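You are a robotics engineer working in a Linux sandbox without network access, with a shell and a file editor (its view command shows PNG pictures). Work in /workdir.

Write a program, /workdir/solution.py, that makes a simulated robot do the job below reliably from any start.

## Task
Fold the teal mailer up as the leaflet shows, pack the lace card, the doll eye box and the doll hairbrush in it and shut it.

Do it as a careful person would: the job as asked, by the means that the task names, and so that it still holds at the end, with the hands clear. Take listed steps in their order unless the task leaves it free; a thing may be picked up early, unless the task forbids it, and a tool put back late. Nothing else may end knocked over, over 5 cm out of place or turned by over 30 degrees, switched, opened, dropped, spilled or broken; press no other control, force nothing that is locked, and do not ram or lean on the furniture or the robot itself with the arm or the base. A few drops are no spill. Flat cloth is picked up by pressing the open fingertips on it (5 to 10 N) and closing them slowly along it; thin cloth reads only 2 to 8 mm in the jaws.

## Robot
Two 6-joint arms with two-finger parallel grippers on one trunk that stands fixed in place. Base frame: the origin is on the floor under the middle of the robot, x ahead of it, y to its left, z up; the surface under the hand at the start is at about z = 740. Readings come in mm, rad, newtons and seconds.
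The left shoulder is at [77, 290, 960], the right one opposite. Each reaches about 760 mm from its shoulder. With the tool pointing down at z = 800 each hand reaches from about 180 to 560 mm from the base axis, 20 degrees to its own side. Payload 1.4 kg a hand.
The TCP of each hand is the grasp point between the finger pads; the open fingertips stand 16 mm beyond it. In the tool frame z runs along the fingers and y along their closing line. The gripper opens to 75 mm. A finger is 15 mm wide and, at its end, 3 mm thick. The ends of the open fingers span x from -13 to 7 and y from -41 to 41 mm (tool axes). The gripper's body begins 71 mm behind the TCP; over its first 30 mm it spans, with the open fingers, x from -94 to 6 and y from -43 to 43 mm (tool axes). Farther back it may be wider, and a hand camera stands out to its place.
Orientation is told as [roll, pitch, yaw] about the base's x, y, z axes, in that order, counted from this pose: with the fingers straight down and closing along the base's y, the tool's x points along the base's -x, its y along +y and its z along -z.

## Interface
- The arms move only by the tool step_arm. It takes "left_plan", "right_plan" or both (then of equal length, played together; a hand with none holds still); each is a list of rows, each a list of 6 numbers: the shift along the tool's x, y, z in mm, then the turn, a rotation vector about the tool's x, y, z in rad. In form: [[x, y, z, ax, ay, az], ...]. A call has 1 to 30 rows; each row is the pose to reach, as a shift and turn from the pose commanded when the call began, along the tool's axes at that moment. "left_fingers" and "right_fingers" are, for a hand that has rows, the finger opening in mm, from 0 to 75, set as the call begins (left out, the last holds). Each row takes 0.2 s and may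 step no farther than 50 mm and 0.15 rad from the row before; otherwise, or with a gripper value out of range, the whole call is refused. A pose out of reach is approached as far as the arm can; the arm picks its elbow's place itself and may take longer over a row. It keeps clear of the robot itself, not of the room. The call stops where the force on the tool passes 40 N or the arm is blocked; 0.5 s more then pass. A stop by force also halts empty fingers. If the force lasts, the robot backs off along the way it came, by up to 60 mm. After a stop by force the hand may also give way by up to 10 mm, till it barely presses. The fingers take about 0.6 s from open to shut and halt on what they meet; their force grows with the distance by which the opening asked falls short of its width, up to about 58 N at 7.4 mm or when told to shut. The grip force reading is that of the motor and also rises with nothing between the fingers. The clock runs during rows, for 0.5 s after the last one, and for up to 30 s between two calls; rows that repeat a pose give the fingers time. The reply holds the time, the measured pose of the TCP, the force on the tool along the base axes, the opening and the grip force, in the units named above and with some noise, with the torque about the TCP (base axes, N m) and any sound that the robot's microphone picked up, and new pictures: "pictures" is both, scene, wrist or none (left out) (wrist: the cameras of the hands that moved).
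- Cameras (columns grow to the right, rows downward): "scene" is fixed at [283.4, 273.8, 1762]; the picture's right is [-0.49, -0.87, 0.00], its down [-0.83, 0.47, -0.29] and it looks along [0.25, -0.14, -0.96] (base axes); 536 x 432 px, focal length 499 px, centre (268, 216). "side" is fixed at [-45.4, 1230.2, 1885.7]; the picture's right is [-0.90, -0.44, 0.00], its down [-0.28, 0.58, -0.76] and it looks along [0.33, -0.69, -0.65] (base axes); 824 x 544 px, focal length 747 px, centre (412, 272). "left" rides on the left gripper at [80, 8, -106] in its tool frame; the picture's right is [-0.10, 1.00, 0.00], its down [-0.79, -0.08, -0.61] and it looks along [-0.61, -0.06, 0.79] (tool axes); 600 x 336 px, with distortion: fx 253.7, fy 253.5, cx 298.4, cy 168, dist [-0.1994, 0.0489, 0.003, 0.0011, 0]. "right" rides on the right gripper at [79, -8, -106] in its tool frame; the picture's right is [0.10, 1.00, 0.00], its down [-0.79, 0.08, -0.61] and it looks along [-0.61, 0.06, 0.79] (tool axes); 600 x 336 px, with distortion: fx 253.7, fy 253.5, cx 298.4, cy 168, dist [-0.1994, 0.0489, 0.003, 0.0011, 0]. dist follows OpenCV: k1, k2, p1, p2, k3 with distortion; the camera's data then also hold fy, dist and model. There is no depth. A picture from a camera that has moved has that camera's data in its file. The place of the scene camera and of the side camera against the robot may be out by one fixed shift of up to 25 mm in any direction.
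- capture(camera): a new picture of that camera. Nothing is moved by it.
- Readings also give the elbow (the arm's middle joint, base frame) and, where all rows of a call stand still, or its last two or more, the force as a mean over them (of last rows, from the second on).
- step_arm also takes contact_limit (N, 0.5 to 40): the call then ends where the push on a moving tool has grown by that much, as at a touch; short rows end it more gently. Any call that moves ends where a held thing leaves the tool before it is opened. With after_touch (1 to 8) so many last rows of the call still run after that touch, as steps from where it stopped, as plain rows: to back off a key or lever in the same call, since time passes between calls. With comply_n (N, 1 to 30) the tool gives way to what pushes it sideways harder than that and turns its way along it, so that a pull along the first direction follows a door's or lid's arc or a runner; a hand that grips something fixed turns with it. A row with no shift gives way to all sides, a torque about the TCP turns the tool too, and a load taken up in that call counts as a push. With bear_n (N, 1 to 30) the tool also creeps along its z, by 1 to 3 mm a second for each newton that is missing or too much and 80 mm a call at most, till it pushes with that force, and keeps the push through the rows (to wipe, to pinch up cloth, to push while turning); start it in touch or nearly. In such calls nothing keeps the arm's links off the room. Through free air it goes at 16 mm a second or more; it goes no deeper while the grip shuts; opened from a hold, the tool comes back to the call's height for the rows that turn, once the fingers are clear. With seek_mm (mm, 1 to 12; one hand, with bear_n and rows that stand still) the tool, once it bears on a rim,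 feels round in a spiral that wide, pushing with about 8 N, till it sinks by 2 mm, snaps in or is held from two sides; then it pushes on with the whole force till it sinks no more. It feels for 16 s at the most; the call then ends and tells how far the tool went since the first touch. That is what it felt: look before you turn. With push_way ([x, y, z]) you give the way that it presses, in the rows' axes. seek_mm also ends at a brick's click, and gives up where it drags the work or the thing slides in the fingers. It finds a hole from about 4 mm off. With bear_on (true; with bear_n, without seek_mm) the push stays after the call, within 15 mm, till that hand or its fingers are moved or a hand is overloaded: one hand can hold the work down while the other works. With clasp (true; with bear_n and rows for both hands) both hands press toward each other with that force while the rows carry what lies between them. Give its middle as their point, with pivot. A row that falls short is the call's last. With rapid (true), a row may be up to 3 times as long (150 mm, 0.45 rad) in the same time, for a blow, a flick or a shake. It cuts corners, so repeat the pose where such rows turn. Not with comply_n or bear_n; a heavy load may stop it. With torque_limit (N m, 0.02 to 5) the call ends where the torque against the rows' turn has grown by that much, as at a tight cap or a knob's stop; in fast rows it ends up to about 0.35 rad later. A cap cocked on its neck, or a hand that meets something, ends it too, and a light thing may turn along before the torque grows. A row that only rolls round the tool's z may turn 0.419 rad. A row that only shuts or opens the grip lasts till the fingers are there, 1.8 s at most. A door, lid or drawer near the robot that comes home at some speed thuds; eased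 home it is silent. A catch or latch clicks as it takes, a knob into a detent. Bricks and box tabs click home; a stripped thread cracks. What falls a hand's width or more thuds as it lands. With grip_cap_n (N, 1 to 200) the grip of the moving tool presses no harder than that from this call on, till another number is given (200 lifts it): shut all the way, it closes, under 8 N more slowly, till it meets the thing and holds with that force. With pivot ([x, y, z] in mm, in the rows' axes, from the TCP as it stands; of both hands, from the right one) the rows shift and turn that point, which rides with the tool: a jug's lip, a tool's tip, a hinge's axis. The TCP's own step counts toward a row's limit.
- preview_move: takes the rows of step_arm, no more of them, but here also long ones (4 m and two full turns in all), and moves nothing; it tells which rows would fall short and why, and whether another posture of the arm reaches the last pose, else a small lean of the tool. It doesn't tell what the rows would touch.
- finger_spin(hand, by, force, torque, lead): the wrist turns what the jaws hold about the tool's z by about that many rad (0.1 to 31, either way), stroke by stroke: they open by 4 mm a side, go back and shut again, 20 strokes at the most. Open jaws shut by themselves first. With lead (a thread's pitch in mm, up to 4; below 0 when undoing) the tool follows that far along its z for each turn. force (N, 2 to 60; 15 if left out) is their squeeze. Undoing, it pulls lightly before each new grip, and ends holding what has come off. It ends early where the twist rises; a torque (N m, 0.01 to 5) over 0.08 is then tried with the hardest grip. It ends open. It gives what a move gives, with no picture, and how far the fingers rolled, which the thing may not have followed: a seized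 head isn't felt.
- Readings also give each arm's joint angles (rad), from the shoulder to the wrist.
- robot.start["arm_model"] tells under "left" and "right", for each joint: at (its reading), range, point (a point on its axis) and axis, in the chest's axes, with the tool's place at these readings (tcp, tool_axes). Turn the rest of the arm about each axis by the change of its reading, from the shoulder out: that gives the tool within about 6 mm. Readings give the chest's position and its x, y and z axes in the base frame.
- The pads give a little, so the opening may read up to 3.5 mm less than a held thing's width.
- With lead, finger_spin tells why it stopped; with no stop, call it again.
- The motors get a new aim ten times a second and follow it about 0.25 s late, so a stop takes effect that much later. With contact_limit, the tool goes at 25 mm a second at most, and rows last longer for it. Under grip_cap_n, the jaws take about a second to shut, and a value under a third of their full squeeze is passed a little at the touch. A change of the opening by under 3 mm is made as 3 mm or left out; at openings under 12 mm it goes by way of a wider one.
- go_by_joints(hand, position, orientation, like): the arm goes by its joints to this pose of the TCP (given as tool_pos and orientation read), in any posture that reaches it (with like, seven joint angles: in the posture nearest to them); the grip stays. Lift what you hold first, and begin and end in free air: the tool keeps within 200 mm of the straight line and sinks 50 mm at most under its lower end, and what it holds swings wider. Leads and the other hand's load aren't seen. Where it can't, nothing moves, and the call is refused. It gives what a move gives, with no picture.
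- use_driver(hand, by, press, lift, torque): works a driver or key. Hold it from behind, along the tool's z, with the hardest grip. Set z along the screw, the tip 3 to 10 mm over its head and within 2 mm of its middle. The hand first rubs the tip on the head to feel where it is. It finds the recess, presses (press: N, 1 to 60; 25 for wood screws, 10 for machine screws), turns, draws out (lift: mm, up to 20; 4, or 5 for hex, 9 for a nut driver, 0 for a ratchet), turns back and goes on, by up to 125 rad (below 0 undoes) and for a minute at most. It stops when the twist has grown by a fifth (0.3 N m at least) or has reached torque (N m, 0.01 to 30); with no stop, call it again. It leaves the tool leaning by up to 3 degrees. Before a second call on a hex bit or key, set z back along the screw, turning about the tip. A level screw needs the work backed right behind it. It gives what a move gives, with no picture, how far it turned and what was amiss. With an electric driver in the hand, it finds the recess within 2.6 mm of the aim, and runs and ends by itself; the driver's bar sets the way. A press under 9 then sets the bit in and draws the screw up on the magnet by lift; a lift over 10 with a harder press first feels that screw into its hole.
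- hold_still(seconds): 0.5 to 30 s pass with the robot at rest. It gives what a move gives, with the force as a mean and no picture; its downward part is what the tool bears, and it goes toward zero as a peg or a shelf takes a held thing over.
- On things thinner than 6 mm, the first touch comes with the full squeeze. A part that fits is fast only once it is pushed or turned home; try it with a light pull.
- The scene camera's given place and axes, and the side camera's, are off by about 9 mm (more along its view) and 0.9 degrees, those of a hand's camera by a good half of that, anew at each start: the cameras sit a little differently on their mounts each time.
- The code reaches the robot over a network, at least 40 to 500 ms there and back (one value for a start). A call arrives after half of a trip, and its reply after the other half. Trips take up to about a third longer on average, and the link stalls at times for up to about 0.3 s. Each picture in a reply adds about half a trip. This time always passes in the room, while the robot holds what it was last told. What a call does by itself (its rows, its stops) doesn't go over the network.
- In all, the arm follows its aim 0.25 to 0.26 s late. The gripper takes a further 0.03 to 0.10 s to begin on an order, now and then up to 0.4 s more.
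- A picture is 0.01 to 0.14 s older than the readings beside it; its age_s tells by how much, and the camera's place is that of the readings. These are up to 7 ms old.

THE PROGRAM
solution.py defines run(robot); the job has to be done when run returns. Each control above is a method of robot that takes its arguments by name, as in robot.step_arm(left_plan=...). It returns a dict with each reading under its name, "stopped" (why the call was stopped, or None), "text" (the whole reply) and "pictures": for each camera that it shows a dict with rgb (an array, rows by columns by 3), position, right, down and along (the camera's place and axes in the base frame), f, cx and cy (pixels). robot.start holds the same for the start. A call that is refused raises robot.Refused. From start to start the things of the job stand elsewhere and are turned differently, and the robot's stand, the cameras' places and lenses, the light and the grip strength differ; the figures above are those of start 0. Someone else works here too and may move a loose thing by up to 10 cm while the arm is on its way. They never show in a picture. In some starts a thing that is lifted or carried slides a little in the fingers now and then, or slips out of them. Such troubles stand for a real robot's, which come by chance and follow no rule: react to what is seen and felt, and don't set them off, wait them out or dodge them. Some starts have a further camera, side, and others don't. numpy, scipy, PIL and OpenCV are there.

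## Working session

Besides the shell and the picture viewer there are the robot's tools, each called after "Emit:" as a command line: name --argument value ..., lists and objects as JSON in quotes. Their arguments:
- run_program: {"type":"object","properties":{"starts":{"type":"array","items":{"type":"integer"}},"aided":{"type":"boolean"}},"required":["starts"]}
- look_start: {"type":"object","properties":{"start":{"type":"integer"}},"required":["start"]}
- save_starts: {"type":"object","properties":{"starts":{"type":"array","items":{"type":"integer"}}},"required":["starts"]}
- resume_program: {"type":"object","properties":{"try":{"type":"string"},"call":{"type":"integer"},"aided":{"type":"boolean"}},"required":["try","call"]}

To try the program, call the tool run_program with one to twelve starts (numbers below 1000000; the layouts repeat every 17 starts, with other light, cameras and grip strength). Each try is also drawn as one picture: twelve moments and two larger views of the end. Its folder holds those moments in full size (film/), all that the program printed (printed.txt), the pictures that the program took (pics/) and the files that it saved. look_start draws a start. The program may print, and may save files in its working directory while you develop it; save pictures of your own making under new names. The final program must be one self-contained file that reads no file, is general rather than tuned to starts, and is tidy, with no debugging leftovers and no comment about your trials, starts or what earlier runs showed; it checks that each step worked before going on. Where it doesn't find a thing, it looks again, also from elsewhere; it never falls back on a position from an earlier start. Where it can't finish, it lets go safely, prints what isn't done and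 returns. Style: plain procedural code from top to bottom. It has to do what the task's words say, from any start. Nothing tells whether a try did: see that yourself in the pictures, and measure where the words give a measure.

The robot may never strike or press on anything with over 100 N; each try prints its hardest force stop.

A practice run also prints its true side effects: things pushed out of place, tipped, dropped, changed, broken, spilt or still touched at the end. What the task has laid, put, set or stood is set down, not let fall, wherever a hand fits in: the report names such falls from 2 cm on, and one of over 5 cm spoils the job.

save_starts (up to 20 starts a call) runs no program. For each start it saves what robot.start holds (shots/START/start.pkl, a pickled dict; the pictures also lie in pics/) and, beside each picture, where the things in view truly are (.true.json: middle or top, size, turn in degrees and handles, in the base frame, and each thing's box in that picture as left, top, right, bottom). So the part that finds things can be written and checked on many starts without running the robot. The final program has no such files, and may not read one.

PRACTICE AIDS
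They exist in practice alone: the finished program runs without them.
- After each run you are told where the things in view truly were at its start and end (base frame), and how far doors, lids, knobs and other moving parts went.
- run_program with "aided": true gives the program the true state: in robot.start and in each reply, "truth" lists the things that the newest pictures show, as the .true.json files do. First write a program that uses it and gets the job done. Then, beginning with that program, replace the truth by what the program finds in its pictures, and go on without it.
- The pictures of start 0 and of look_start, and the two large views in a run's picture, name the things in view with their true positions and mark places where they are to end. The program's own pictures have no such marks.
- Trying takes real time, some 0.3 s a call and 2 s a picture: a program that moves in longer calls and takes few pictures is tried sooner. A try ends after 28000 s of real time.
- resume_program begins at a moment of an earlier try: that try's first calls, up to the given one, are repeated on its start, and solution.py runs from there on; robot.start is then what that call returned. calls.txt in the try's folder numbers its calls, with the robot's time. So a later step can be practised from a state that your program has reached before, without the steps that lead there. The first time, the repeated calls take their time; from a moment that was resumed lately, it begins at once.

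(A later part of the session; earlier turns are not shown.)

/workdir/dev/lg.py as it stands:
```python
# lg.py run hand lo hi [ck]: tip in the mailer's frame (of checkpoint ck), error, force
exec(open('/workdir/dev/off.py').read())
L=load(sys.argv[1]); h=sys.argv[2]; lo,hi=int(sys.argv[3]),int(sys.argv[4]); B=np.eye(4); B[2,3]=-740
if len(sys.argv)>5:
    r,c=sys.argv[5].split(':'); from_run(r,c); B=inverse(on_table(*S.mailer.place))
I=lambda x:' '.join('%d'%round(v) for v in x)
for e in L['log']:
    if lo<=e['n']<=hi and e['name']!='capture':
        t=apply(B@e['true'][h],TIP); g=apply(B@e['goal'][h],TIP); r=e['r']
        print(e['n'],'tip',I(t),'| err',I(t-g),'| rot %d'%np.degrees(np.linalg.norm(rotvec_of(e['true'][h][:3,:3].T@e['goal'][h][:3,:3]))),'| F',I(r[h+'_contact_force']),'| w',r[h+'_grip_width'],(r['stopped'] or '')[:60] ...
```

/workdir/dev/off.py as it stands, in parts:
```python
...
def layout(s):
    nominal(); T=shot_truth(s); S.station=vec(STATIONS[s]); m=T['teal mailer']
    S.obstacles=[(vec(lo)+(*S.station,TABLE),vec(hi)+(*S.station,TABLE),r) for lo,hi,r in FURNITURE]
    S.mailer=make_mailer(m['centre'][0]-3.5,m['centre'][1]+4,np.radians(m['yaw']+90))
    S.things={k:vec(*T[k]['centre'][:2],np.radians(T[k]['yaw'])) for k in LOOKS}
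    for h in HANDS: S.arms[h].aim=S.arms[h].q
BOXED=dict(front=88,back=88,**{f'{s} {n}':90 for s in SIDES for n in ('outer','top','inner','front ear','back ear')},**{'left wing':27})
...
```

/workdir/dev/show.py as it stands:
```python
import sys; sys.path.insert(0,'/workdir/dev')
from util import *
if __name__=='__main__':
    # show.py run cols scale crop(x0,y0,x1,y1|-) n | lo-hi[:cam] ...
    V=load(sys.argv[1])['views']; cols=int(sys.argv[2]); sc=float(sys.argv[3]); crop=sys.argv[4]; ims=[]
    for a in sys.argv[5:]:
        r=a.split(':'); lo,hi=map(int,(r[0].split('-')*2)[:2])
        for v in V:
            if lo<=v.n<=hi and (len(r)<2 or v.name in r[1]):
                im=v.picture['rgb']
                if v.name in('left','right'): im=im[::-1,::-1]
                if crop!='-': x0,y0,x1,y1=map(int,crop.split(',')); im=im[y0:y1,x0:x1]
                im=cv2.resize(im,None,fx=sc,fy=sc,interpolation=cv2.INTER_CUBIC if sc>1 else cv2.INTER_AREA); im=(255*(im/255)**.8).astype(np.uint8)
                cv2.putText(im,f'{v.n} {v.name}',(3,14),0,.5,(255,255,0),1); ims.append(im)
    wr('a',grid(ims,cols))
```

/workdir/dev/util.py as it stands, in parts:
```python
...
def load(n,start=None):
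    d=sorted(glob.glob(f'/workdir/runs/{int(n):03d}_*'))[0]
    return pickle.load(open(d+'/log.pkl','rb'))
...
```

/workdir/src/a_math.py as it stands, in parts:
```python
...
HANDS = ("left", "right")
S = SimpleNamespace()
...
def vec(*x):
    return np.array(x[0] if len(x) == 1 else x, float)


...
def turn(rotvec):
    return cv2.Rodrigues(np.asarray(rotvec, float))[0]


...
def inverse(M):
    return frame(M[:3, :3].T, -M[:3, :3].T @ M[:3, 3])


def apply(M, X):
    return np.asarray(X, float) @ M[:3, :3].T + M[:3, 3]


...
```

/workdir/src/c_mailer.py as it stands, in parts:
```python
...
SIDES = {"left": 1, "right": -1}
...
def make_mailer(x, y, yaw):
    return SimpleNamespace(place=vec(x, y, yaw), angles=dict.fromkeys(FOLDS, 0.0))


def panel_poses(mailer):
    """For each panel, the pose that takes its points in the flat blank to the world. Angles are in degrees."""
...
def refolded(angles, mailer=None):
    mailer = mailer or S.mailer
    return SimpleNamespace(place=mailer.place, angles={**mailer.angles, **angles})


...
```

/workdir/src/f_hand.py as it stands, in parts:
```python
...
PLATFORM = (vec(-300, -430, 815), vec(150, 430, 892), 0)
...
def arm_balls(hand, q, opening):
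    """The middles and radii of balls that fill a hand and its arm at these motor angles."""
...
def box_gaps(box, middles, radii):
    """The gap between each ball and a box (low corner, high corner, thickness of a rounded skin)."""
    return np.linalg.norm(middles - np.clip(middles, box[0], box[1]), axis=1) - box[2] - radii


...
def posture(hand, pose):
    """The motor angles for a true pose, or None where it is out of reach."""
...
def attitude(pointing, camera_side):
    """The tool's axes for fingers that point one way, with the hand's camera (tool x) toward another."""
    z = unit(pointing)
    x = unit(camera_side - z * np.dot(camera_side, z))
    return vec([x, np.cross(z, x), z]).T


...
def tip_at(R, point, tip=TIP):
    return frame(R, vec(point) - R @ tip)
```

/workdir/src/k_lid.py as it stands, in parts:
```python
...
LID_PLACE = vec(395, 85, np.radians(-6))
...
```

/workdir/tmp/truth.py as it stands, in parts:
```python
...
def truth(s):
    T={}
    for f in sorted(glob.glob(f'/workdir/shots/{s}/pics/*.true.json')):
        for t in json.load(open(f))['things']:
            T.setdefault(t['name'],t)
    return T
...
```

```bash
cd /workdir && cat runs/075_start14/printed.txt | cut -c1-170; tail -12 runs/074_start14/printed.txt | cut -c1-200; cat dev/off.py; ls runs/075_start14 runs/075_start14/film; ls start0/pics
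```

```text
hold_for_ t1940 (395 85 -6) off 1 -8 -0 s95 front=91/90 back=90/89 tuck=55/55 LFear=86/90 LBear=86/90 Lwing=96/94 Louter=92/90 Ltop=97/77 Linner=89/103 RFear=86 RBear=85 
  r push 1 -0 -1|tip 61 -49 215|lag -3 1 3|w41 [1191] 397 89 741 y-6 t0 back=89 LBear=90 lid=2 tuck=56
  r push 0 -0 -1|tip 61 -48 214|lag -5 1 -1|w44 [1194] 397 89 741 y-6 t0 back=90 LBear=90 lid=2 tuck=56
  r push -0 -0 -2|tip 56 -50 206|lag -2 3 1|w44 [1197] 397 89 741 y-6 t0 back=90 LBear=90 lid=2 tuck=71
  r push -0 0 -2|tip 55 -50 203|lag -3 3 -2|w44 [1200] 397 89 741 y-6 t0 back=90 LBear=90 lid=2 tuck=76
  r push -0 1 -3|tip 53 -50 196|lag -2 2 -1|w41 [1203] 397 89 741 y-6 t0 back=90 LBear=90 lid=2 tuck=88
  r push -1 1 -3|tip 52 -50 195|lag -1 3 -5|w38 [1206] 397 89 741 y-6 t0 back=90 LBear=90 lid=2 tuck=90
  r push -1 1 -4|tip 45 -46 187|lag 4 -2 -3|w35 [1209] 397 89 741 y-6 t0 back=90 LBear=90 lid=2 tuck=102
  r push -0 1 -4|tip 45 -46 187|lag 4 -2 -8|w33 [1212] 397 89 741 y-6 t0 back=90 LBear=90 lid=2 tuck=102
  r push -0 0 -4|tip 30 -45 178|lag 7 -4 -2|w32 [1220] 400 90 741 y-7 t0 back=91 lid=10 tuck=110
  r push 0 -0 -4|tip 24 -45 177|lag 1 -3 -6|w32 [1223] 400 90 741 y-7 t0 back=91 lid=13 tuck=110
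  r push 1 -0 -5|tip 13 -45 170|lag 1 -3 -5|w32 [1226] 400 90 741 y-7 t0 back=91 lid=19 tuck=114
  r push 1 -1 -5|tip 4 -45 163|lag 0 -3 -4|w32 [1229] 400 90 741 y-7 t0 back=91 lid=26 tuck=116
  r push 2 -1 -5|tip -7 -46 154|lag 1 -2 -3|w33 [1232] 400 90 741 y-7 t0 back=91 lid=33 tuck=116
  r push 2 -1 -5|tip -15 -46 144|lag 2 -2 -3|w33 [1235] 400 90 741 y-7 t0 back=91 lid=40 tuck=116
  r push 2 -1 -5|tip -19 -47 133|lag -3 -1 -2|w33 [1238] 407 88 741 y-7 t0 back=91 lid=48 tuck=115
  r push 2 -1 -4|tip -22 -54 115|lag -5 7 6|w33 [1241] 414 79 741 y-6 t0 back=91 lid=61 tuck=110
  r push 1 -1 -3|tip -28 -57 102|lag -3 10 7|w33 [1244] 412 76 741 y-7 t0 back=91 lid=68 tuck=108
  r push 0 -0 -3|tip -32 -57 90|lag -3 9 8|w34 [1247] 413 76 741 y-7 t0 back=91 lid=76 tuck=103
shut_lid t1987 (411 70 -7) off 2 -10 -0 s96 lid=77/76 tuck=119/103 Ltop=98/76 Linner=89/104 Rtop=92/86 pinch_~9 shut_l~12 ck -
  l push 0 0 -2|tip -44 35 97|lag 4 -1 4|w0 [1258] 407 77 741 y-9 t0 back=91 LBear=90 lid=79 tuck=99
  l push 0 0 -1|tip -45 35 90|lag 3 -2 3|w0 [1261] 407 77 741 y-9 t0 back=91 LBear=90 lid=82 tuck=96
  l push 0 -0 -1|tip -46 34 82|lag 3 -1 2|w0 [1264] 407 77 741 y-9 t0 back=91 LBear=90 lid=87 tuck=92
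  l push 0 0 -0|tip -46 35 74|lag 3 -1 1|w0 [1267] 407 77 741 y-9 t0 back=91 LBear=90 lid=91 tuck=88
main t2013 (405 73 -9) off 2 -8 -0 s97 lid=89/91 tuck=127/88 LBear=84/90 Ltop=98/76 Linner=88/104 Rtop=92/86 shut_l~6 ck 1277
real 85 cpu 4 sim 2015.6
hold_for_ t1777 (395 86 -6) off 2 -7 -1 s94 LBear=83/90 Ltop=97/81 Linner=89/100 ck -
fold t1836 (394 87 -7) off 1 -9 -1 s97 LBear=84/90 Ltop=97/79 Linner=89/100 Rwing=94/94 Rtop=91/86 fold_w~5 ck 1114
hold_for_ t1858 (396 88 -6) off 3 -6 -1 s95 LBear=84/90 Ltop=97/79 Linner=89/101 Rtop=91/86 ck -
fold t1914 (395 85 -6) off 2 -9 -0 s97 tuck=55/55 Ltop=97/77 Linner=89/102 Rtop=91/86 bend_t~5 ck 1164
hold_for_ t1939 (395 85 -6) off 2 -7 -1 s95 Ltop=97/77 Linner=89/103 Rtop=91/86 ck -
shut_lid t1982 (425 77 -2) off 1 -11 -0 s75,77,76 lid=74/73 tuck=119/65 Ltop=98/76 Rtop=92/86 pinch_~10 shut_l~17 ck -
fold t2009 (424 80 -1) off 1 -9 -0 s79,79,79,79 lid=54/53 tuck=90/48 Ltop=98/76 Linner=88/104 Rtop=92/86 shut_l~5 ck 1233
STOPPED 1238 stopped in row 2 (left hand): the arm was blocked (hand on something outside); the commanded pose is now the measured one
  at 1238 ['shut_lid', 'hold_for_lid', 'hold_side', 'settle', 'send'] Backing off: stopped in row 2 (left hand): the arm was blocked (hand on something outside); the commanded pose is now the measured
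  REACH 1242 left h n: row 5 (row 5: joint 4 at its end (1 is at the shoulder); short by 15.0 mm and 0.07 rad)
fold t2035 (424 80 -1) off 1 -9 -0 s lid=54/54 tuck=90/48 Rtop=92/86 TROUBLE the left arm was held back
real 295 cpu 18 sim 2035.0
# offline access to the program's code
import sys; sys.path.insert(0,'/workdir/dev')
from util import load,wr,grid,proj,rect
import pickle,glob,copy,time
for _f in sorted(glob.glob('/workdir/src/*.py')): exec(compile(open(_f).read(),_f,'exec'))
np.set_printoptions(precision=1, suppress=True, linewidth=200)
def nominal():
    d=pickle.load(open('/workdir/shots/0/start.pkl','rb'))
    S.stand=np.zeros(6); S.arms={h:make_arm(d,h) for h in HANDS}; S.obstacles=[]; S.reply=d; S.things={}
    for h in HANDS: S.arms[h].q=posture(h,PARKED[h]); S.arms[h].goal=PARKED[h]
def check(hand,pose,opening,angles=None,label='',skip=(),mate=None):
    """prints reach margin and clearances of a pose"""
    if angles: S.mailer.angles.update(angles)
    arm=S.arms[hand]; q=posture(hand,pose)
    if q is None: print(label,'UNREACHABLE',pose[:3,3],pose[:3,2]*10); return None
    arm.q=q; arm.opening=opening; m,r=arm_balls(hand,q,opening); n=len(HAND_BALLS); body=np.r_[~FINGERTIP,np.ones(len(r)-n,bool)]
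    g=panel_gaps(vec(list(panel_poses(S.mailer).values())),m[body],r[body]).min(1); names=list(PANELS)
    o=[i for i in np.argsort(g) if names[i] not in skip][:2]
    mm,mr=arm_balls(other(hand),S.arms[other(hand)].q,S.arms[other(hand)].opening)
    mg=np.minimum(q-arm.limits[:,0],arm.limits[:,1]-q)
    print(label,'q',np.degrees(q).round().astype(int),'lim %d'%np.degrees(mg.min()),'table %d'%(m[body,2]-r[body]-TABLE).min(),'plat %d'%box_gaps(PLATFORM,m[:-3],r[:-3]).min(),'mate %d'%(cdist(m,mm)-r[:,None]-mr).min(),' '.join('%s %d'%(names[i],g[i]) for i in o),'ymin %d'%(m[:n+3,1]-r[:n+3]).min() if hand=='right' else '')
    return q
def held(name,angles,point,pointing,side):
    m=SimpleNamespace(place=S.mailer.place,angles={**S.mailer.angles,**angles})
    return panel_poses(m)[name]@frame(attitude(vec(pointing),vec(side)),point)
def stats(hand,pose,opening):
    arm=S.arms[hand]; q=posture(hand,pose)
    if q is None: return None
    m,r=arm_balls(hand,q,opening); n=len(HAND_BALLS); body=np.r_[HAND_BALLS[:,2]<-35,np.ones(len(r)-n,bool)]
    return np.degrees(np.minimum(q-arm.limits[:,0],arm.limits[:,1]-q).min()),(m[body,2]-r[body]-TABLE).min(),box_gaps(PLATFORM,m[:-3],r[:-3]).min()
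def search(LB,spots,idx,n=3,hand='right',heads=range(30,121,15),leans=(25,38,50,57)):
  for u,v in spots:
    res=[]
    for hd in heads:
     for lean in leans:
      for c in range(0,360,30):
        pose=resting(aimed(hd,lean,c),spot(u,v,CARD)); st=stats(hand,pose,0)
        if st is None or st[0]<15 or st[1]<12 or st[2]<35: continue
        m,r=arm_balls(hand,posture(hand,pose),0); keep=np.r_[~FINGERTIP,np.ones(len(r)-len(FINGERTIP),bool)]
        g=min(panel_gaps(P,m[keep],r[keep])[idx].min() for P,_ in LB); g2=min((cdist(m,lm)-r[:,None]-lr).min() for _,(lm,lr) in LB)
        res.append((int(min(g,g2-5)),u,v,hd,lean,c,np.round(st),int(g),int(g2)))
    res.sort(key=lambda r:-r[0]); [print(r) for r in res[:n]]
def shot(hand,pose,op=0): return (vec(list(panel_poses(S.mailer).values())),arm_balls(hand,posture(hand,pose),op))
def gaps(shots,skip={}):
    """shots: list of (angles, {hand:(pose,opening)}); returns dict of worst gaps"""
    out={}
    def put(k,v): out[k]=min(out.get(k,999),v)
    names=list(PANELS)
    for ang,hands in shots:
        P=vec(list(panel_poses(SimpleNamespace(place=S.mailer.place,angles={**S.mailer.angles,**ang})).values())); B={}
        G={}
        for h,(pose,op,*push) in hands.items():
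            arm=S.arms[h]; key=(h,pose.tobytes(),op)
            if key not in CACHE:
                q=posture(h,pose); CACHE[key]=None if q is None else (q,arm_balls(h,q,op))
                if q is not None: arm.q=q
            if CACHE[key] is None: put(h+' reach',-99); continue
            q,(m,r)=CACHE[key]; B[h]=(m,r); n=len(HAND_BALLS); aim=q
            if push:
                M,ax,pt=forward(arm,q); aim=q+np.cross(ax,apply(M,TIP)-pt)@push[0]/1000/STIFFNESS
                ma,ra=arm_balls(h,aim,op); put(h+' plat aim',box_gaps(PLATFORM,ma[:-3],ra[:-3]).min()-20); put(h+' lim aim',np.degrees(np.minimum(aim-arm.limits[:,0],arm.limits[:,1]-aim).min())+5)
            G[h]=guarded_balls(h,aim)
            put(h+' lim',np.degrees(np.minimum(q-arm.limits[:,0],arm.limits[:,1]-q).min()))
            body=np.r_[HAND_BALLS[:,2]<-35,np.ones(len(r)-n,bool)]
            put(h+' table',(m[body,2]-r[body]-TABLE).min()); put(h+' plat',box_gaps(PLATFORM,m[:-3],r[:-3]).min()-20)
            for k,b in OBST.items(): put(h+' '+k,box_gaps(b,m,r).min()-8)
            g=panel_gaps(P,m,r)
            for i,nm in enumerate(names): put(h+':'+nm,(g[i][body].min()+5 if nm in skip.get(h,()) else g[i].min()))
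        if len(B)==2: put('guard',balls_gap(G['left'],G['right'])+5); put('mate',(cdist(B['left'][0],B['right'][0])-B['left'][1][:,None]-B['right'][1]).min())
    return out
CACHE={}; OBST={}
def worst(g,n=5): return ' '.join('%s %d;'%(k,v) for k,v in sorted(g.items(),key=lambda kv:kv[1])[:n])
def climb(f,x,step,n=300,seed=0,lo=None,hi=None):
    rnd=np.random.default_rng(seed); x=vec(x); step=vec(step)
    def sc(x):
        v=vec(list(f(x).values())); return -4*np.log(np.exp(-np.clip(v,-99,200)/4).sum())
    b=sc(x)
    for i in range(n):
        y=x+step*rnd.normal(size=len(x))*(rnd.random(len(x))<.4)*(1-.7*i/n)
        if lo is not None: y=np.clip(y,lo,hi)
        s=sc(y)
        if s>b: x,b=y,s
    CACHE.clear(); return x,b

def dev_view(v):
    v=copy.copy(v); return develop(v,[arm_balls(h,v.qs[h],v.openings[h]) for h in HANDS])
def tname(k): return k.replace(' wall top',' top').replace(' wall','').replace('lid wing','wing').replace('tuck flap','tuck')
def overlay(v,cam=None,mailer=None,s=2,reach=1.5):
    cam=v.camera if cam is None else cam; mailer=mailer or S.mailer
    im=(255*(v.picture['rgb']/255)**.8*(.7+.3*v.free[...,None])).astype(np.uint8); im=cv2.resize(im,None,fx=s,fy=s,interpolation=cv2.INTER_CUBIC)
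    for nm,P in panel_poses(mailer).items():
        o=PANELS[nm].outline; Q=np.vstack([np.linspace(a,b,8) for a,b in zip(o,np.roll(o,-1,0))]); Q=apply(P,np.c_[Q,np.full(len(Q),CARD/2)])
        if (unit(Q-cam[:3,3])@cam[:3,2]).min()>.4: cv2.polylines(im,[np.round((project(v.picture,cam,Q)+.5)*s-.5).astype(np.int32)],True,(255,0,255),1)
    r=find_rims(v,cam,mailer,reach)
    for p,t in zip(r.seen,r.trust): cv2.circle(im,np.round((p+.5)*s-.5).astype(int).tolist(),1,(255,255,0) if t==1 else (255,0,0),-1)
    return im[::-1,::-1] if v.name in HANDS else im
def shot_truth(s):
    import json
    T={}
    for f in glob.glob(f'/workdir/shots/{s}/pics/*.true.json'):
        dd=json.load(open(f)); dd=dd if isinstance(dd,list) else dd.get('things',dd)
        for t in dd: T[t['name']]=t
    return T
STATIONS=[(525,-258),(425,-208),(475,-208),(475,-208),(475,-408),(475,-358),(425,-258),(475,-258),(475,-258),(525,-308),(475,-208),(525,-308),(525,-408),(425,-208),(425,-208),(425,-308),(425,-358)]
def layout(s):
    nominal(); T=shot_truth(s); S.station=vec(STATIONS[s]); m=T['teal mailer']
    S.obstacles=[(vec(lo)+(*S.station,TABLE),vec(hi)+(*S.station,TABLE),r) for lo,hi,r in FURNITURE]
    S.mailer=make_mailer(m['centre'][0]-3.5,m['centre'][1]+4,np.radians(m['yaw']+90))
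    S.things={k:vec(*T[k]['centre'][:2],np.radians(T[k]['yaw'])) for k in LOOKS}
    for h in HANDS: S.arms[h].aim=S.arms[h].q
BOXED=dict(front=88,back=88,**{f'{s} {n}':90 for s in SIDES for n in ('outer','top','inner','front ear','back ear')},**{'left wing':27})
def from_run(run,ck=None):
    d=sorted(glob.glob(f'/workdir/runs/{int(run):03d}_*'))[0]
    vars(S).update(pickle.load(open(d+f'/ck_{ck}.pkl','rb')) if ck else pickle.load(open(d+'/log.pkl','rb'))['S'])
    for a in S.arms.values(): a.usable=a.limits.copy(); a.usable[2,0]=np.radians(21)
def at_call(run,n):
    e=[e for e in load(run)['log'] if e['n']==n][0]
    for h in HANDS: a=S.arms[h]; a.q=e['q'][h]; a.aim=e['aim'][h]; a.opening=e['r'][h+'_grip_width']
def why(hand,q,opening=0):
    m,r=arm_balls(hand,q,opening); mate=S.arms[other(hand)]; g=panel_gaps(vec(list(panel_poses(S.mailer).values())),m,r).min(1)
    d={'table':(m[:,2]-TABLE-r).min(),**dict(zip(PANELS,g)),**{n:(cdist(thing_balls(n,p),m)-r).min()-THING_BALL for n,p in S.things.items()},'mate':balls_gap((m,r),arm_balls(other(hand),mate.q,mate.opening))-10,
       'guard':balls_gap(guarded_balls(hand,q),guarded_balls(other(hand),mate.aim))+10,'plat':box_gaps(PLATFORM,m[:-3],r[:-3]).min()-15,**{f'obst{i}':box_gaps(b,m,r).min() for i,b in enumerate(S.obstacles)}}
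    return worst(d,5)
runs/075_start14:
calls.txt
ck_1277.pkl
film
film.png
log.pkl
pics
printed.txt
solution.py

runs/075_start14/film:
00_1563s.png
01_1831s.png
02_1940s.png
03_1953s.png
04_1958s.png
05_1972s.png
06_1975s.png
07_1979s.png
08_1982s.png
09_1997s.png
10_1999s.png
11_2016s.png
000_left.json
000_left.png
000_right.json
000_right.png
000_scene.json
000_scene.png
000_side.json
000_side.png
```

View /workdir/start0/pics/000_side.png

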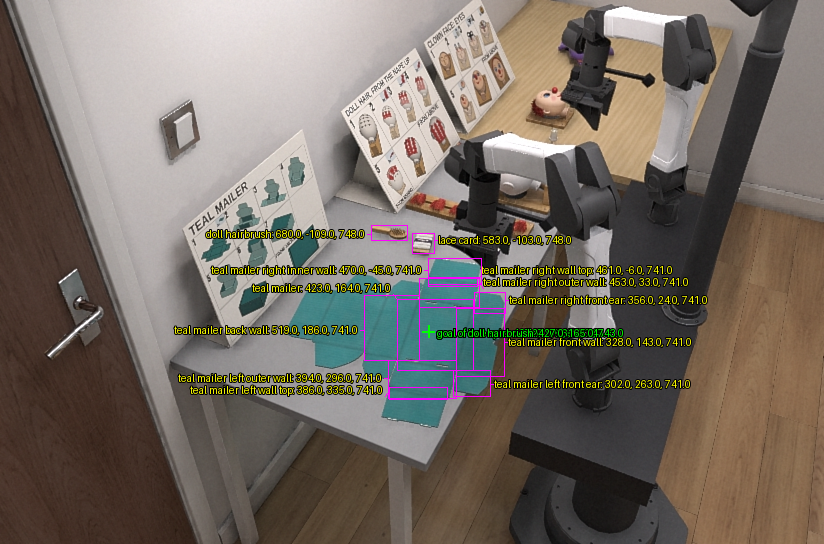

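```bash
cd /workdir && python3 - <<'E'
import pickle
import sys; sys.path.insert(0,'dev')
from util import *
V=load(75)['views']
print([(v.n,v.name) for v in V])
import json
print([ (k,t) for k,t in V[-1].truth.items()][:20])
E
python3 dev/show.py 75 4 2.2 330,150,510,330 1191:side 1203:side 1212:side 1220:side 1229:side 1238:side 1244:side 1247:side 1258:side 1261:side 1264:side 1267:side
```

```text
[(1166, 'left'), (1181, 'right'), (1182, 'scene'), (1190, 'scene'), (1191, 'side'), (1193, 'scene'), (1194, 'side'), (1196, 'scene'), (1197, 'side'), (1199, 'scene'), (1200, 'side'), (1202, 'scene'), (1203, 'side'), (1205, 'scene'), (1206, 'side'), (1208, 'scene'), (1209, 'side'), (1211, 'scene'), (1212, 'side'), (1219, 'scene'), (1220, 'side'), (1222, 'scene'), (1223, 'side'), (1225, 'scene'), (1226, 'side'), (1228, 'scene'), (1229, 'side'), (1231, 'scene'), (1232, 'side'), (1234, 'scene'), (1235, 'side'), (1237, 'scene'), (1238, 'side'), (1240, 'scene'), (1241, 'side'), (1243, 'scene'), (1244, 'side'), (1246, 'scene'), (1247, 'side'), (1250, 'left'), (1251, 'scene'), (1257, 'scene'), (1258, 'side'), (1260, 'scene'), (1261, 'side'), (1263, 'scene'), (1264, 'side'), (1266, 'scene'), (1267, 'side'), (1274, 'left'), (1275, 'right'), (1276, 'scene')]
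[('left wing', {'name': 'teal mailer left lid wing', 'centre': [421.0, 162.0, 785.0], 'handles': [[410.0, 161.0, 756.0]], 'moves': 'turns', 'axis': [-0.99, 0.15, -0.04], 'pivot': [422.0, 163.0, 812.0], 'now': 93.6, 'shut_open': [90.0, 0.0], 'n': 1276}), ('left top', {'name': 'teal mailer left wall top', 'centre': [421.0, 171.0, 815.0], 'moves': 'turns', 'axis': [0.99, -0.15, 0.0], 'pivot': [422.0, 175.0, 815.0], 'now': 75.6, 'shut_open': [90.0, 0.0], 'n': 1276}), ('lid', {'name': 'teal mailer lid', 'centre': [408.0, 77.0, 812.0], 'moves': 'turns', 'axis': [-0.15, -0.99, 0.0], 'pivot': [467.0, 68.0, 814.0], 'now': 91.3, 'shut_open': [90.0, 0.0], 'n': 1276}), ('left inner', {'name': 'teal mailer left inner wall', 'centre': [421.0, 168.0, 780.0], 'handles': [[421.0, 167.0, 752.0]], 'moves': 'turns', 'axis': [0.99, -0.15, 0.0], 'pivot': [421.0, 168.0, 816.0], 'now': 103.7, 'shut_open': [90.0, 0.0], 'n': 1276}), ('left outer', {'name': 'teal mailer left outer wall', 'centre': [422.0, 175.0, 778.0], 'moves': 'turns', 'axis': [0.99, -0.15, 0.0], 'pivot': [422.0, 175.0, 741.0], 'now': 89.8, 'shut_open': [90.0, 0.0], 'n': 1276}), ('right wing', {'name': 'teal mailer right lid wing', 'centre': [396.0, -7.0, 785.0], 'handles': [[386.0, -4.0, 756.0]], 'moves': 'turns', 'axis': [0.99, -0.15, 0.04], 'pivot': [396.0, -9.0, 812.0], 'now': 93.5, 'shut_open': [90.0, 0.0], 'n': 1276}), ('front', {'name': 'teal mailer front wall', 'centre': [346.0, 87.0, 778.0], 'moves': 'turns', 'axis': [0.15, 0.99, 0.0], 'pivot': [346.0, 87.0, 741.0], 'now': 89.3, 'shut_open': [90.0, 0.0], 'n': 1276}), ('right top', {'name': 'teal mailer right wall top', 'centre': [393.0, -17.0, 815.0], 'moves': 'turns', 'axis': [-0.99, 0.15, 0.0], 'pivot': [393.0, -20.0, 814.0], 'now': 85.6, 'shut_open': [90.0, 0.0], 'n':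 1276}), ('back', {'name': 'teal mailer back wall', 'centre': [468.0, 68.0, 778.0], 'moves': 'turns', 'axis': [-0.15, -0.99, 0.0], 'pivot': [468.0, 68.0, 741.0], 'now': 90.9, 'shut_open': [90.0, 0.0], 'n': 1276}), ('right inner', {'name': 'teal mailer right inner wall', 'centre': [394.0, -13.0, 779.0], 'handles': [[394.0, -12.0, 751.0]], 'moves': 'turns', 'axis': [-0.99, 0.15, 0.0], 'pivot': [394.0, -14.0, 815.0], 'now': 93.9, 'shut_open': [90.0, 0.0], 'n': 1276}), ('right outer', {'name': 'teal mailer right outer wall', 'centre': [393.0, -20.0, 778.0], 'moves': 'turns', 'axis': [-0.99, 0.15, 0.0], 'pivot': [393.0, -20.0, 741.0], 'now': 89.6, 'shut_open': [90.0, 0.0], 'n': 1276}), ('pinned hair strip', {'name': 'pinned hair strip', 'centre': [509.0, -207.0, 756.0], 'size': [28.0, 46.0, 21.0], 'yaw': -180.0, 'tilt': 2, 'foot_top_z': [745.0, 768.0], 'n': 1276})]
```

View /workdir/tmp/a.png

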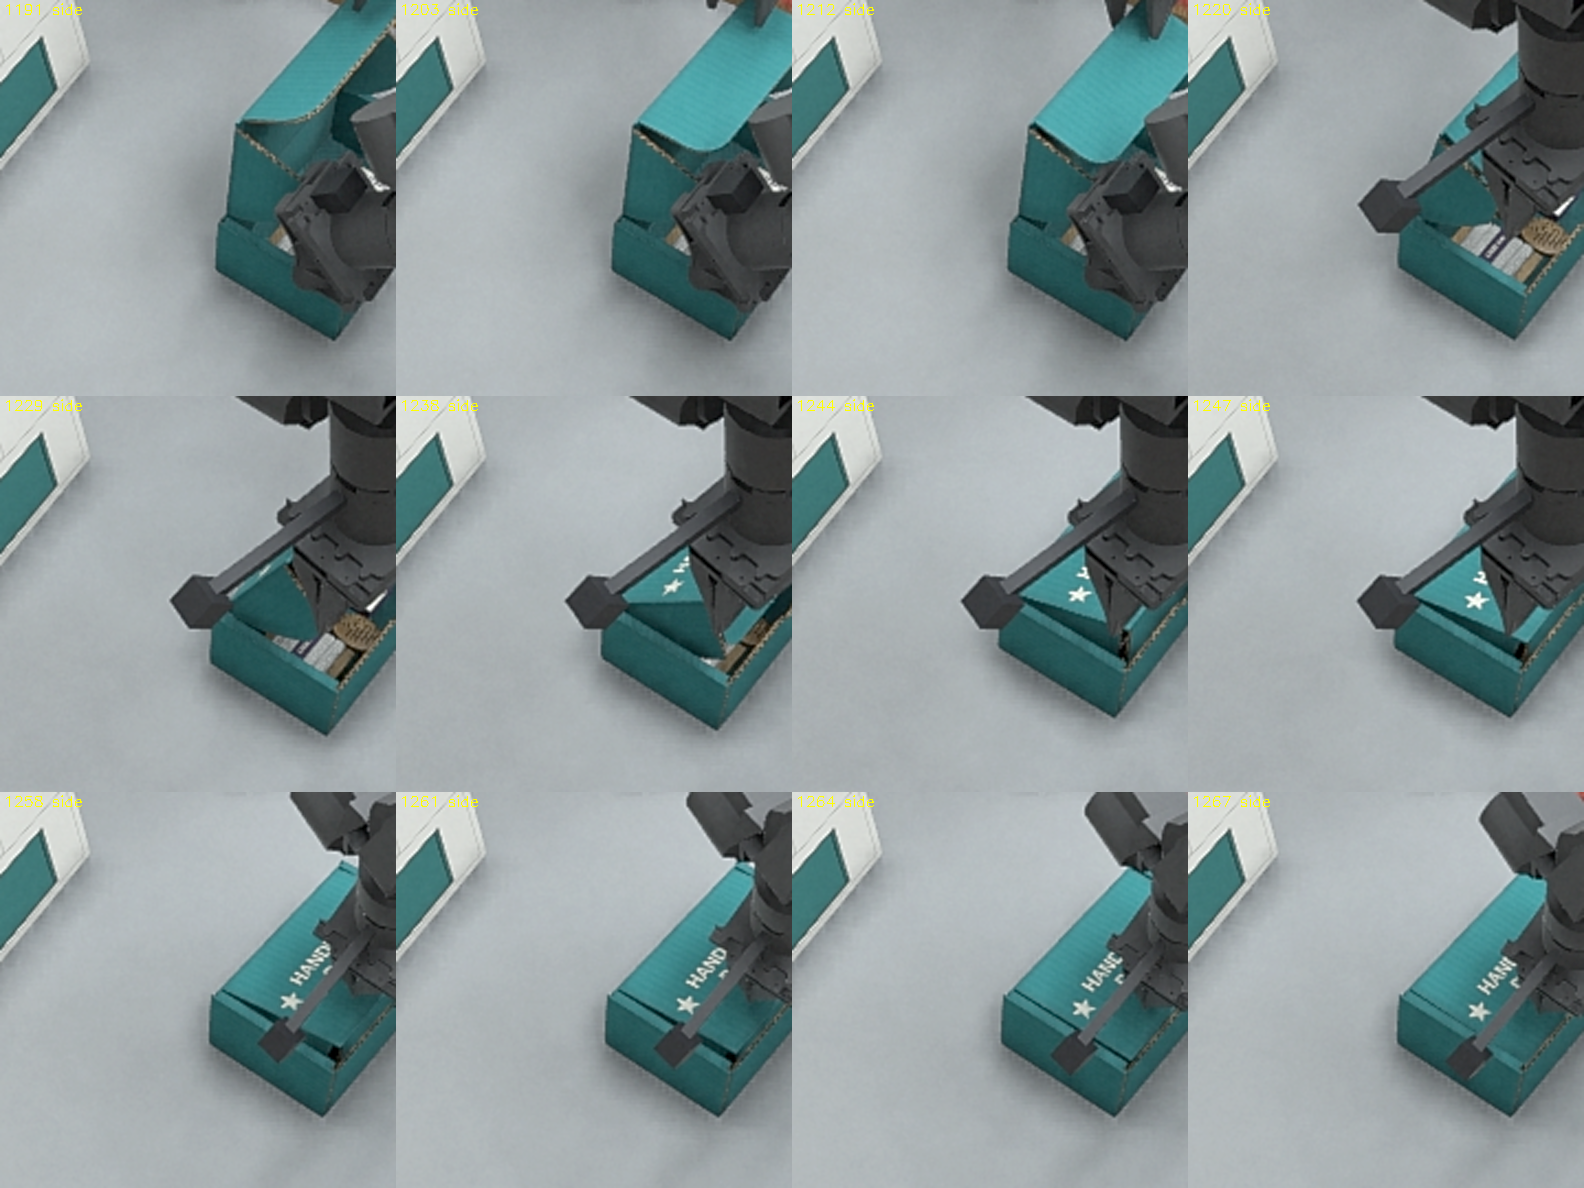

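```bash
cd /workdir && python3 dev/lg.py 74 right 1180 1222 74:1164; echo; python3 dev/lg.py 75 right 1183 1256 74:1164
```

```text
1180 tip -21 -160 232 | err 2 3 2 | rot 0 | F 3 2 1 | w 0.0  
1183 tip 61 -55 268 | err 2 2 5 | rot 0 | F -5 -2 -3 | w 41.2  
1184 tip 61 -46 226 | err 2 1 3 | rot 0 | F -4 -2 0 | w 41.2  
1185 tip 59 -46 215 | err 0 1 -9 | rot 0 | F 6 2 2 | w 41.2  
1186 tip 57 -46 230 | err -1 2 6 | rot 0 | F 0 0 -2 | w 41.2  
1187 tip 58 -45 230 | err 0 2 6 | rot 0 | F -1 0 2 | w 41.2  
1188 tip 59 -48 220 | err 0 -1 -4 | rot 0 | F -6 -3 -2 | w 41.2  
1189 tip 59 -47 219 | err 1 0 1 | rot 0 | F 0 0 -1 | w 41.2  
1190 tip 59 -49 214 | err 3 -1 1 | rot 1 | F -2 -2 0 | w 44.2  
1191 tip 58 -49 205 | err 4 -2 -2 | rot 1 | F -4 -2 1 | w 44.2  
1192 tip 57 -48 203 | err 4 -1 2 | rot 1 | F -5 -3 0 | w 44.2  
1193 tip 55 -48 197 | err 3 -1 2 | rot 0 | F -5 -2 3 | w 41.2  
1194 tip 55 -49 195 | err 4 -2 5 | rot 0 | F -5 -3 3 | w 38.2  
1195 tip 50 -46 192 | err 0 1 8 | rot 0 | F -3 -3 4 | w 35.2  
1196 tip 44 -43 186 | err -6 4 8 | rot 1 | F -5 -4 5 | w 32.7  
1197 tip 45 -43 186 | err -6 4 8 | rot 1 | F -6 -3 5 | w 32.4  
1198 tip 45 -43 186 | err -6 4 7 | rot 1 | F -5 -3 3 | w 32.4  
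1199 tip 44 -38 192 | err -6 9 13 | rot 2 | F -2 0 6 | w 32.4  
1200 tip 44 -38 192 | err -6 9 13 | rot 2 | F -1 -1 6 | w 32.4  
1201 tip 44 -38 192 | err -6 9 13 | rot 2 | F -1 -1 6 | w 32.4  
1202 tip 31 -37 187 | err -7 10 11 | rot 1 | F 5 2 7 | w 32.4  
1203 tip 20 -39 182 | err -6 9 11 | rot 1 | F 4 4 7 | w 32.4  
1204 tip 8 -41 171 | err -7 6 5 | rot 1 | F 3 3 6 | w 32.4  
1205 tip 5 -57 146 | err 0 -9 -12 | rot 3 | F 5 3 2 | w 32.4  
1206 tip 1 -59 140 | err 5 -12 -10 | rot 3 | F 2 1 1 | w 32.2  
1207 tip -7 -58 135 | err 6 -10 -7 | rot 3 | F 6 3 1 | w 35.4  
1208 tip -16 -51 131 | err 5 -3 -1 | rot 1 | F 4 2 1 | w 35.4  
1209 tip -23 -49 122 | err 4 -1 1 | rot 0 | F 1 -1 3 | w 35.2  
1210 tip -29 -47 110 | err 2 0 0 | rot 0 | F 0 -1 1 | w 35.4  
1211 tip -33 -47 99 | err 2 1 1 | rot 0 | F 1 0 3 | w 35.2  
1212 tip -33 -47 99 | err 2 1 1 | rot 0 | F 1 1 4 | w 35.4  
1213 tip -33 -47 99 | err 2 1 1 | rot 0 | F 0 0 4 | w 35.4  
1216 tip -33 -47 98 | err 1 1 0 | rot 0 | F 2 0 3 | w 35.4  
1217 tip -34 -47 98 | err 1 1 0 | rot 0 | F 0 0 2 | w 35.2  
1218 tip -38 -48 109 | err 1 0 1 | rot 0 | F 1 1 -1 | w 59.3  
1219 tip -71 -87 148 | err 3 2 2 | rot 0 | F 3 2 -1 | w 59.3  
1220 tip -71 -87 148 | err 3 2 2 | rot 0 | F 3 2 -1 | w 59.3  
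1221 tip -71 -87 148 | err 3 2 2 | rot 0 | F 3 2 -1 | w 59.3  
1222 tip -71 -87 148 | err 3 2 2 | rot 0 | F 3 3 -1 | w 59.3  

1183 tip 60 -56 266 | err 2 2 4 | rot 0 | F -6 -2 -1 | w 41.2  
1184 tip 60 -46 229 | err 2 1 5 | rot 0 | F 0 -2 2 | w 41.2  
1185 tip 57 -47 216 | err -1 0 -8 | rot 0 | F 5 2 2 | w 41.2  
1186 tip 57 -45 227 | err 0 2 4 | rot 0 | F -1 0 -2 | w 41.2  
1187 tip 59 -45 232 | err 1 2 9 | rot 1 | F 5 2 2 | w 41.2  
1188 tip 57 -48 225 | err 0 -1 1 | rot 0 | F -3 -1 0 | w 41.2  
1189 tip 60 -48 215 | err 3 -1 -3 | rot 0 | F -4 -2 1 | w 41.2  
1192 tip 60 -48 214 | err 5 0 1 | rot 1 | F 4 2 2 | w 44.2  
1195 tip 56 -50 206 | err 2 -2 -1 | rot 0 | F -4 -2 0 | w 44.2  
1198 tip 55 -50 203 | err 3 -2 2 | rot 0 | F -5 -3 1 | w 44.2  
1201 tip 53 -50 196 | err 2 -2 1 | rot 0 | F 0 -1 4 | w 41.2  
1204 tip 51 -50 195 | err 2 -2 5 | rot 0 | F -2 -2 3 | w 38.2  
1207 tip 45 -46 187 | err -4 2 3 | rot 1 | F -3 -2 4 | w 35.2  
1210 tip 45 -45 187 | err -5 2 8 | rot 0 | F -5 -3 4 | w 32.7  
1213 tip 46 -45 187 | err -4 2 8 | rot 0 | F -6 -3 5 | w 32.7  
1214 tip 45 -45 187 | err -4 3 8 | rot 0 | F -4 -1 4 | w 32.7  
1215 tip 46 -45 187 | err -4 3 8 | rot 0 | F -6 -2 3 | w 32.4  
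1216 tip 46 -45 187 | err -4 3 8 | rot 0 | F -5 -1 4 | w 32.4  
1217 tip 46 -45 187 | err -4 3 8 | rot 0 | F -5 -2 4 | w 32.4  
1218 tip 30 -44 178 | err -8 3 2 | rot 1 | F 6 4 5 | w 32.4  
1221 tip 24 -45 177 | err -2 3 6 | rot 0 | F 4 2 6 | w 32.2  
1224 tip 13 -44 170 | err -1 3 5 | rot 0 | F 3 3 4 | w 32.2  
1227 tip 3 -45 163 | err -1 3 4 | rot 0 | F 3 4 6 | w 32.4  
1230 tip -7 -45 154 | err -1 2 3 | rot 0 | F 1 3 4 | w 32.7  
1233 tip -16 -45 144 | err -2 2 3 | rot 0 | F -1 1 6 | w 32.9  
1236 tip -19 -47 133 | err 2 1 2 | rot 0 | F 2 3 4 | w 32.9  
1239 tip -22 -54 115 | err 5 -6 -6 | rot 2 | F -1 -1 4 | w 33.1  
1242 tip -28 -57 102 | err 4 -9 -7 | rot 2 | F 1 0 5 | w 33.1  
1245 tip -32 -56 90 | err 4 -9 -8 | rot 2 | F 1 -2 4 | w 33.8  
1248 tip -32 -56 90 | err 4 -9 -8 | rot 2 | F 1 -1 4 | w 33.8  
1249 tip -32 -56 90 | err 4 -9 -8 | rot 2 | F 1 0 4 | w 33.8  
1252 tip -32 -56 90 | err 4 -9 -8 | rot 2 | F 0 -1 4 | w 33.8  
1253 tip -32 -56 90 | err 3 -9 -8 | rot 2 | F 0 0 5 | w 33.8  
1254 tip -37 -49 109 | err 3 -1 2 | rot 1 | F 0 -1 -2 | w 58.7  
1255 tip -72 -86 148 | err 3 1 2 | rot 0 | F 2 3 -2 | w 58.7  
1256 tip -72 -86 148 | err 3 1 2 | rot 0 | F 3 2 -1 | w 58.7  
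```

```bash
cd /workdir && cat > tmp/l1.py <<'E'
exec(open('/workdir/dev/off.py').read())
layout(1); S.things={}
S.mailer=make_mailer(*LID_PLACE); S.mailer.angles.update(BOXED); S.mailer.angles.update({'left wing':94,'right wing':94,'tuck':55})
def cp(hand,lid,tuck,tilt,v,sl,margin=0,lever=37):
    s=SIDES[hand]
    poses = panel_poses(refolded({"lid": lid, "tuck": tuck}))
    point = apply(inverse(poses["lid"]) @ poses["tuck"], (253+lever, v, 0))
    T = turn([0, np.radians(tilt), 0])
    opening = point[2] / T[2, 2] + margin
    a=np.radians(sl)
    R = T @ attitude(vec(-np.cos(a), -s*np.sin(a), 0), vec(0, s, 0))
    return poses["lid"] @ tip_at(R, point + T @ vec(4.5, 0, -opening / 2)), opening
for hand in HANDS:
  s=SIDES[hand]
  for v in (48,15):
    for sl in (42,30):
      for tilt in (14,27):
        out=[]
        for lid,tuck,t,m in ((0,55,0,14),(0,124,tilt,0),(35,124,27,0),(72,124,27,0)):
            p,o=cp(hand,lid,tuck,t,v*s,sl,m); q=posture(hand,p)
            if q is None: out.append('  --  '); continue
            S.arms[hand].q=q
            lim=np.degrees(np.minimum(q-S.arms[hand].limits[:,0],S.arms[hand].limits[:,1]-q)); mm,r=arm_balls(hand,q,o)
            out.append('e%d lim%d(j%d) pl%d'%(np.degrees(q[2]),lim.min(),lim.argmin(),box_gaps(PLATFORM,mm[:-3],r[:-3]).min()))
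        print(hand,v,sl,tilt,' | '.join(out))
E
python3 tmp/l1.py
```

```text
left 48 42 14 e63 lim10(j3) pl245 |   --   | e108 lim37(j5) pl214 | e159 lim15(j2) pl91
left 48 42 27 e63 lim10(j3) pl245 |   --   | e108 lim37(j5) pl214 | e159 lim15(j2) pl91
left 48 30 14 e57 lim6(j3) pl241 |   --   | e105 lim42(j5) pl215 | e158 lim16(j2) pl94
left 48 30 27 e57 lim6(j3) pl241 |   --   | e105 lim42(j5) pl215 | e158 lim16(j2) pl94
left 15 42 14 e63 lim14(j3) pl244 | e51 lim1(j3) pl220 | e108 lim43(j5) pl211 | e158 lim16(j2) pl86
left 15 42 27 e63 lim14(j3) pl244 |   --   | e108 lim43(j5) pl211 | e158 lim16(j2) pl86
left 15 30 14 e55 lim8(j3) pl238 |   --   | e103 lim45(j3) pl212 | e156 lim18(j2) pl91
left 15 30 27 e55 lim8(j3) pl238 |   --   | e103 lim45(j3) pl212 | e156 lim18(j2) pl91
right 48 42 14 e65 lim36(j3) pl240 | e58 lim30(j3) pl219 | e103 lim63(j4) pl192 | e138 lim36(j2) pl77
right 48 42 27 e65 lim36(j3) pl240 | e28 lim6(j3) pl181 | e103 lim63(j4) pl192 | e138 lim36(j2) pl77
right 48 30 14 e40 lim15(j3) pl212 |   --   | e89 lim53(j3) pl197 | e128 lim46(j2) pl79
right 48 30 27 e40 lim15(j3) pl212 |   --   | e89 lim53(j3) pl197 | e128 lim46(j2) pl79
right 15 42 14 e56 lim35(j3) pl227 | e48 lim28(j3) pl204 | e96 lim65(j4) pl195 | e130 lim44(j2) pl80
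right 15 42 27 e56 lim35(j3) pl227 |   --   | e96 lim65(j4) pl195 | e130 lim44(j2) pl80
right 15 30 14   --   |   --   | e81 lim51(j3) pl200 | e119 lim55(j2) pl81
right 15 30 27   --   |   --   | e81 lim51(j3) pl200 | e119 lim55(j2) pl81
```

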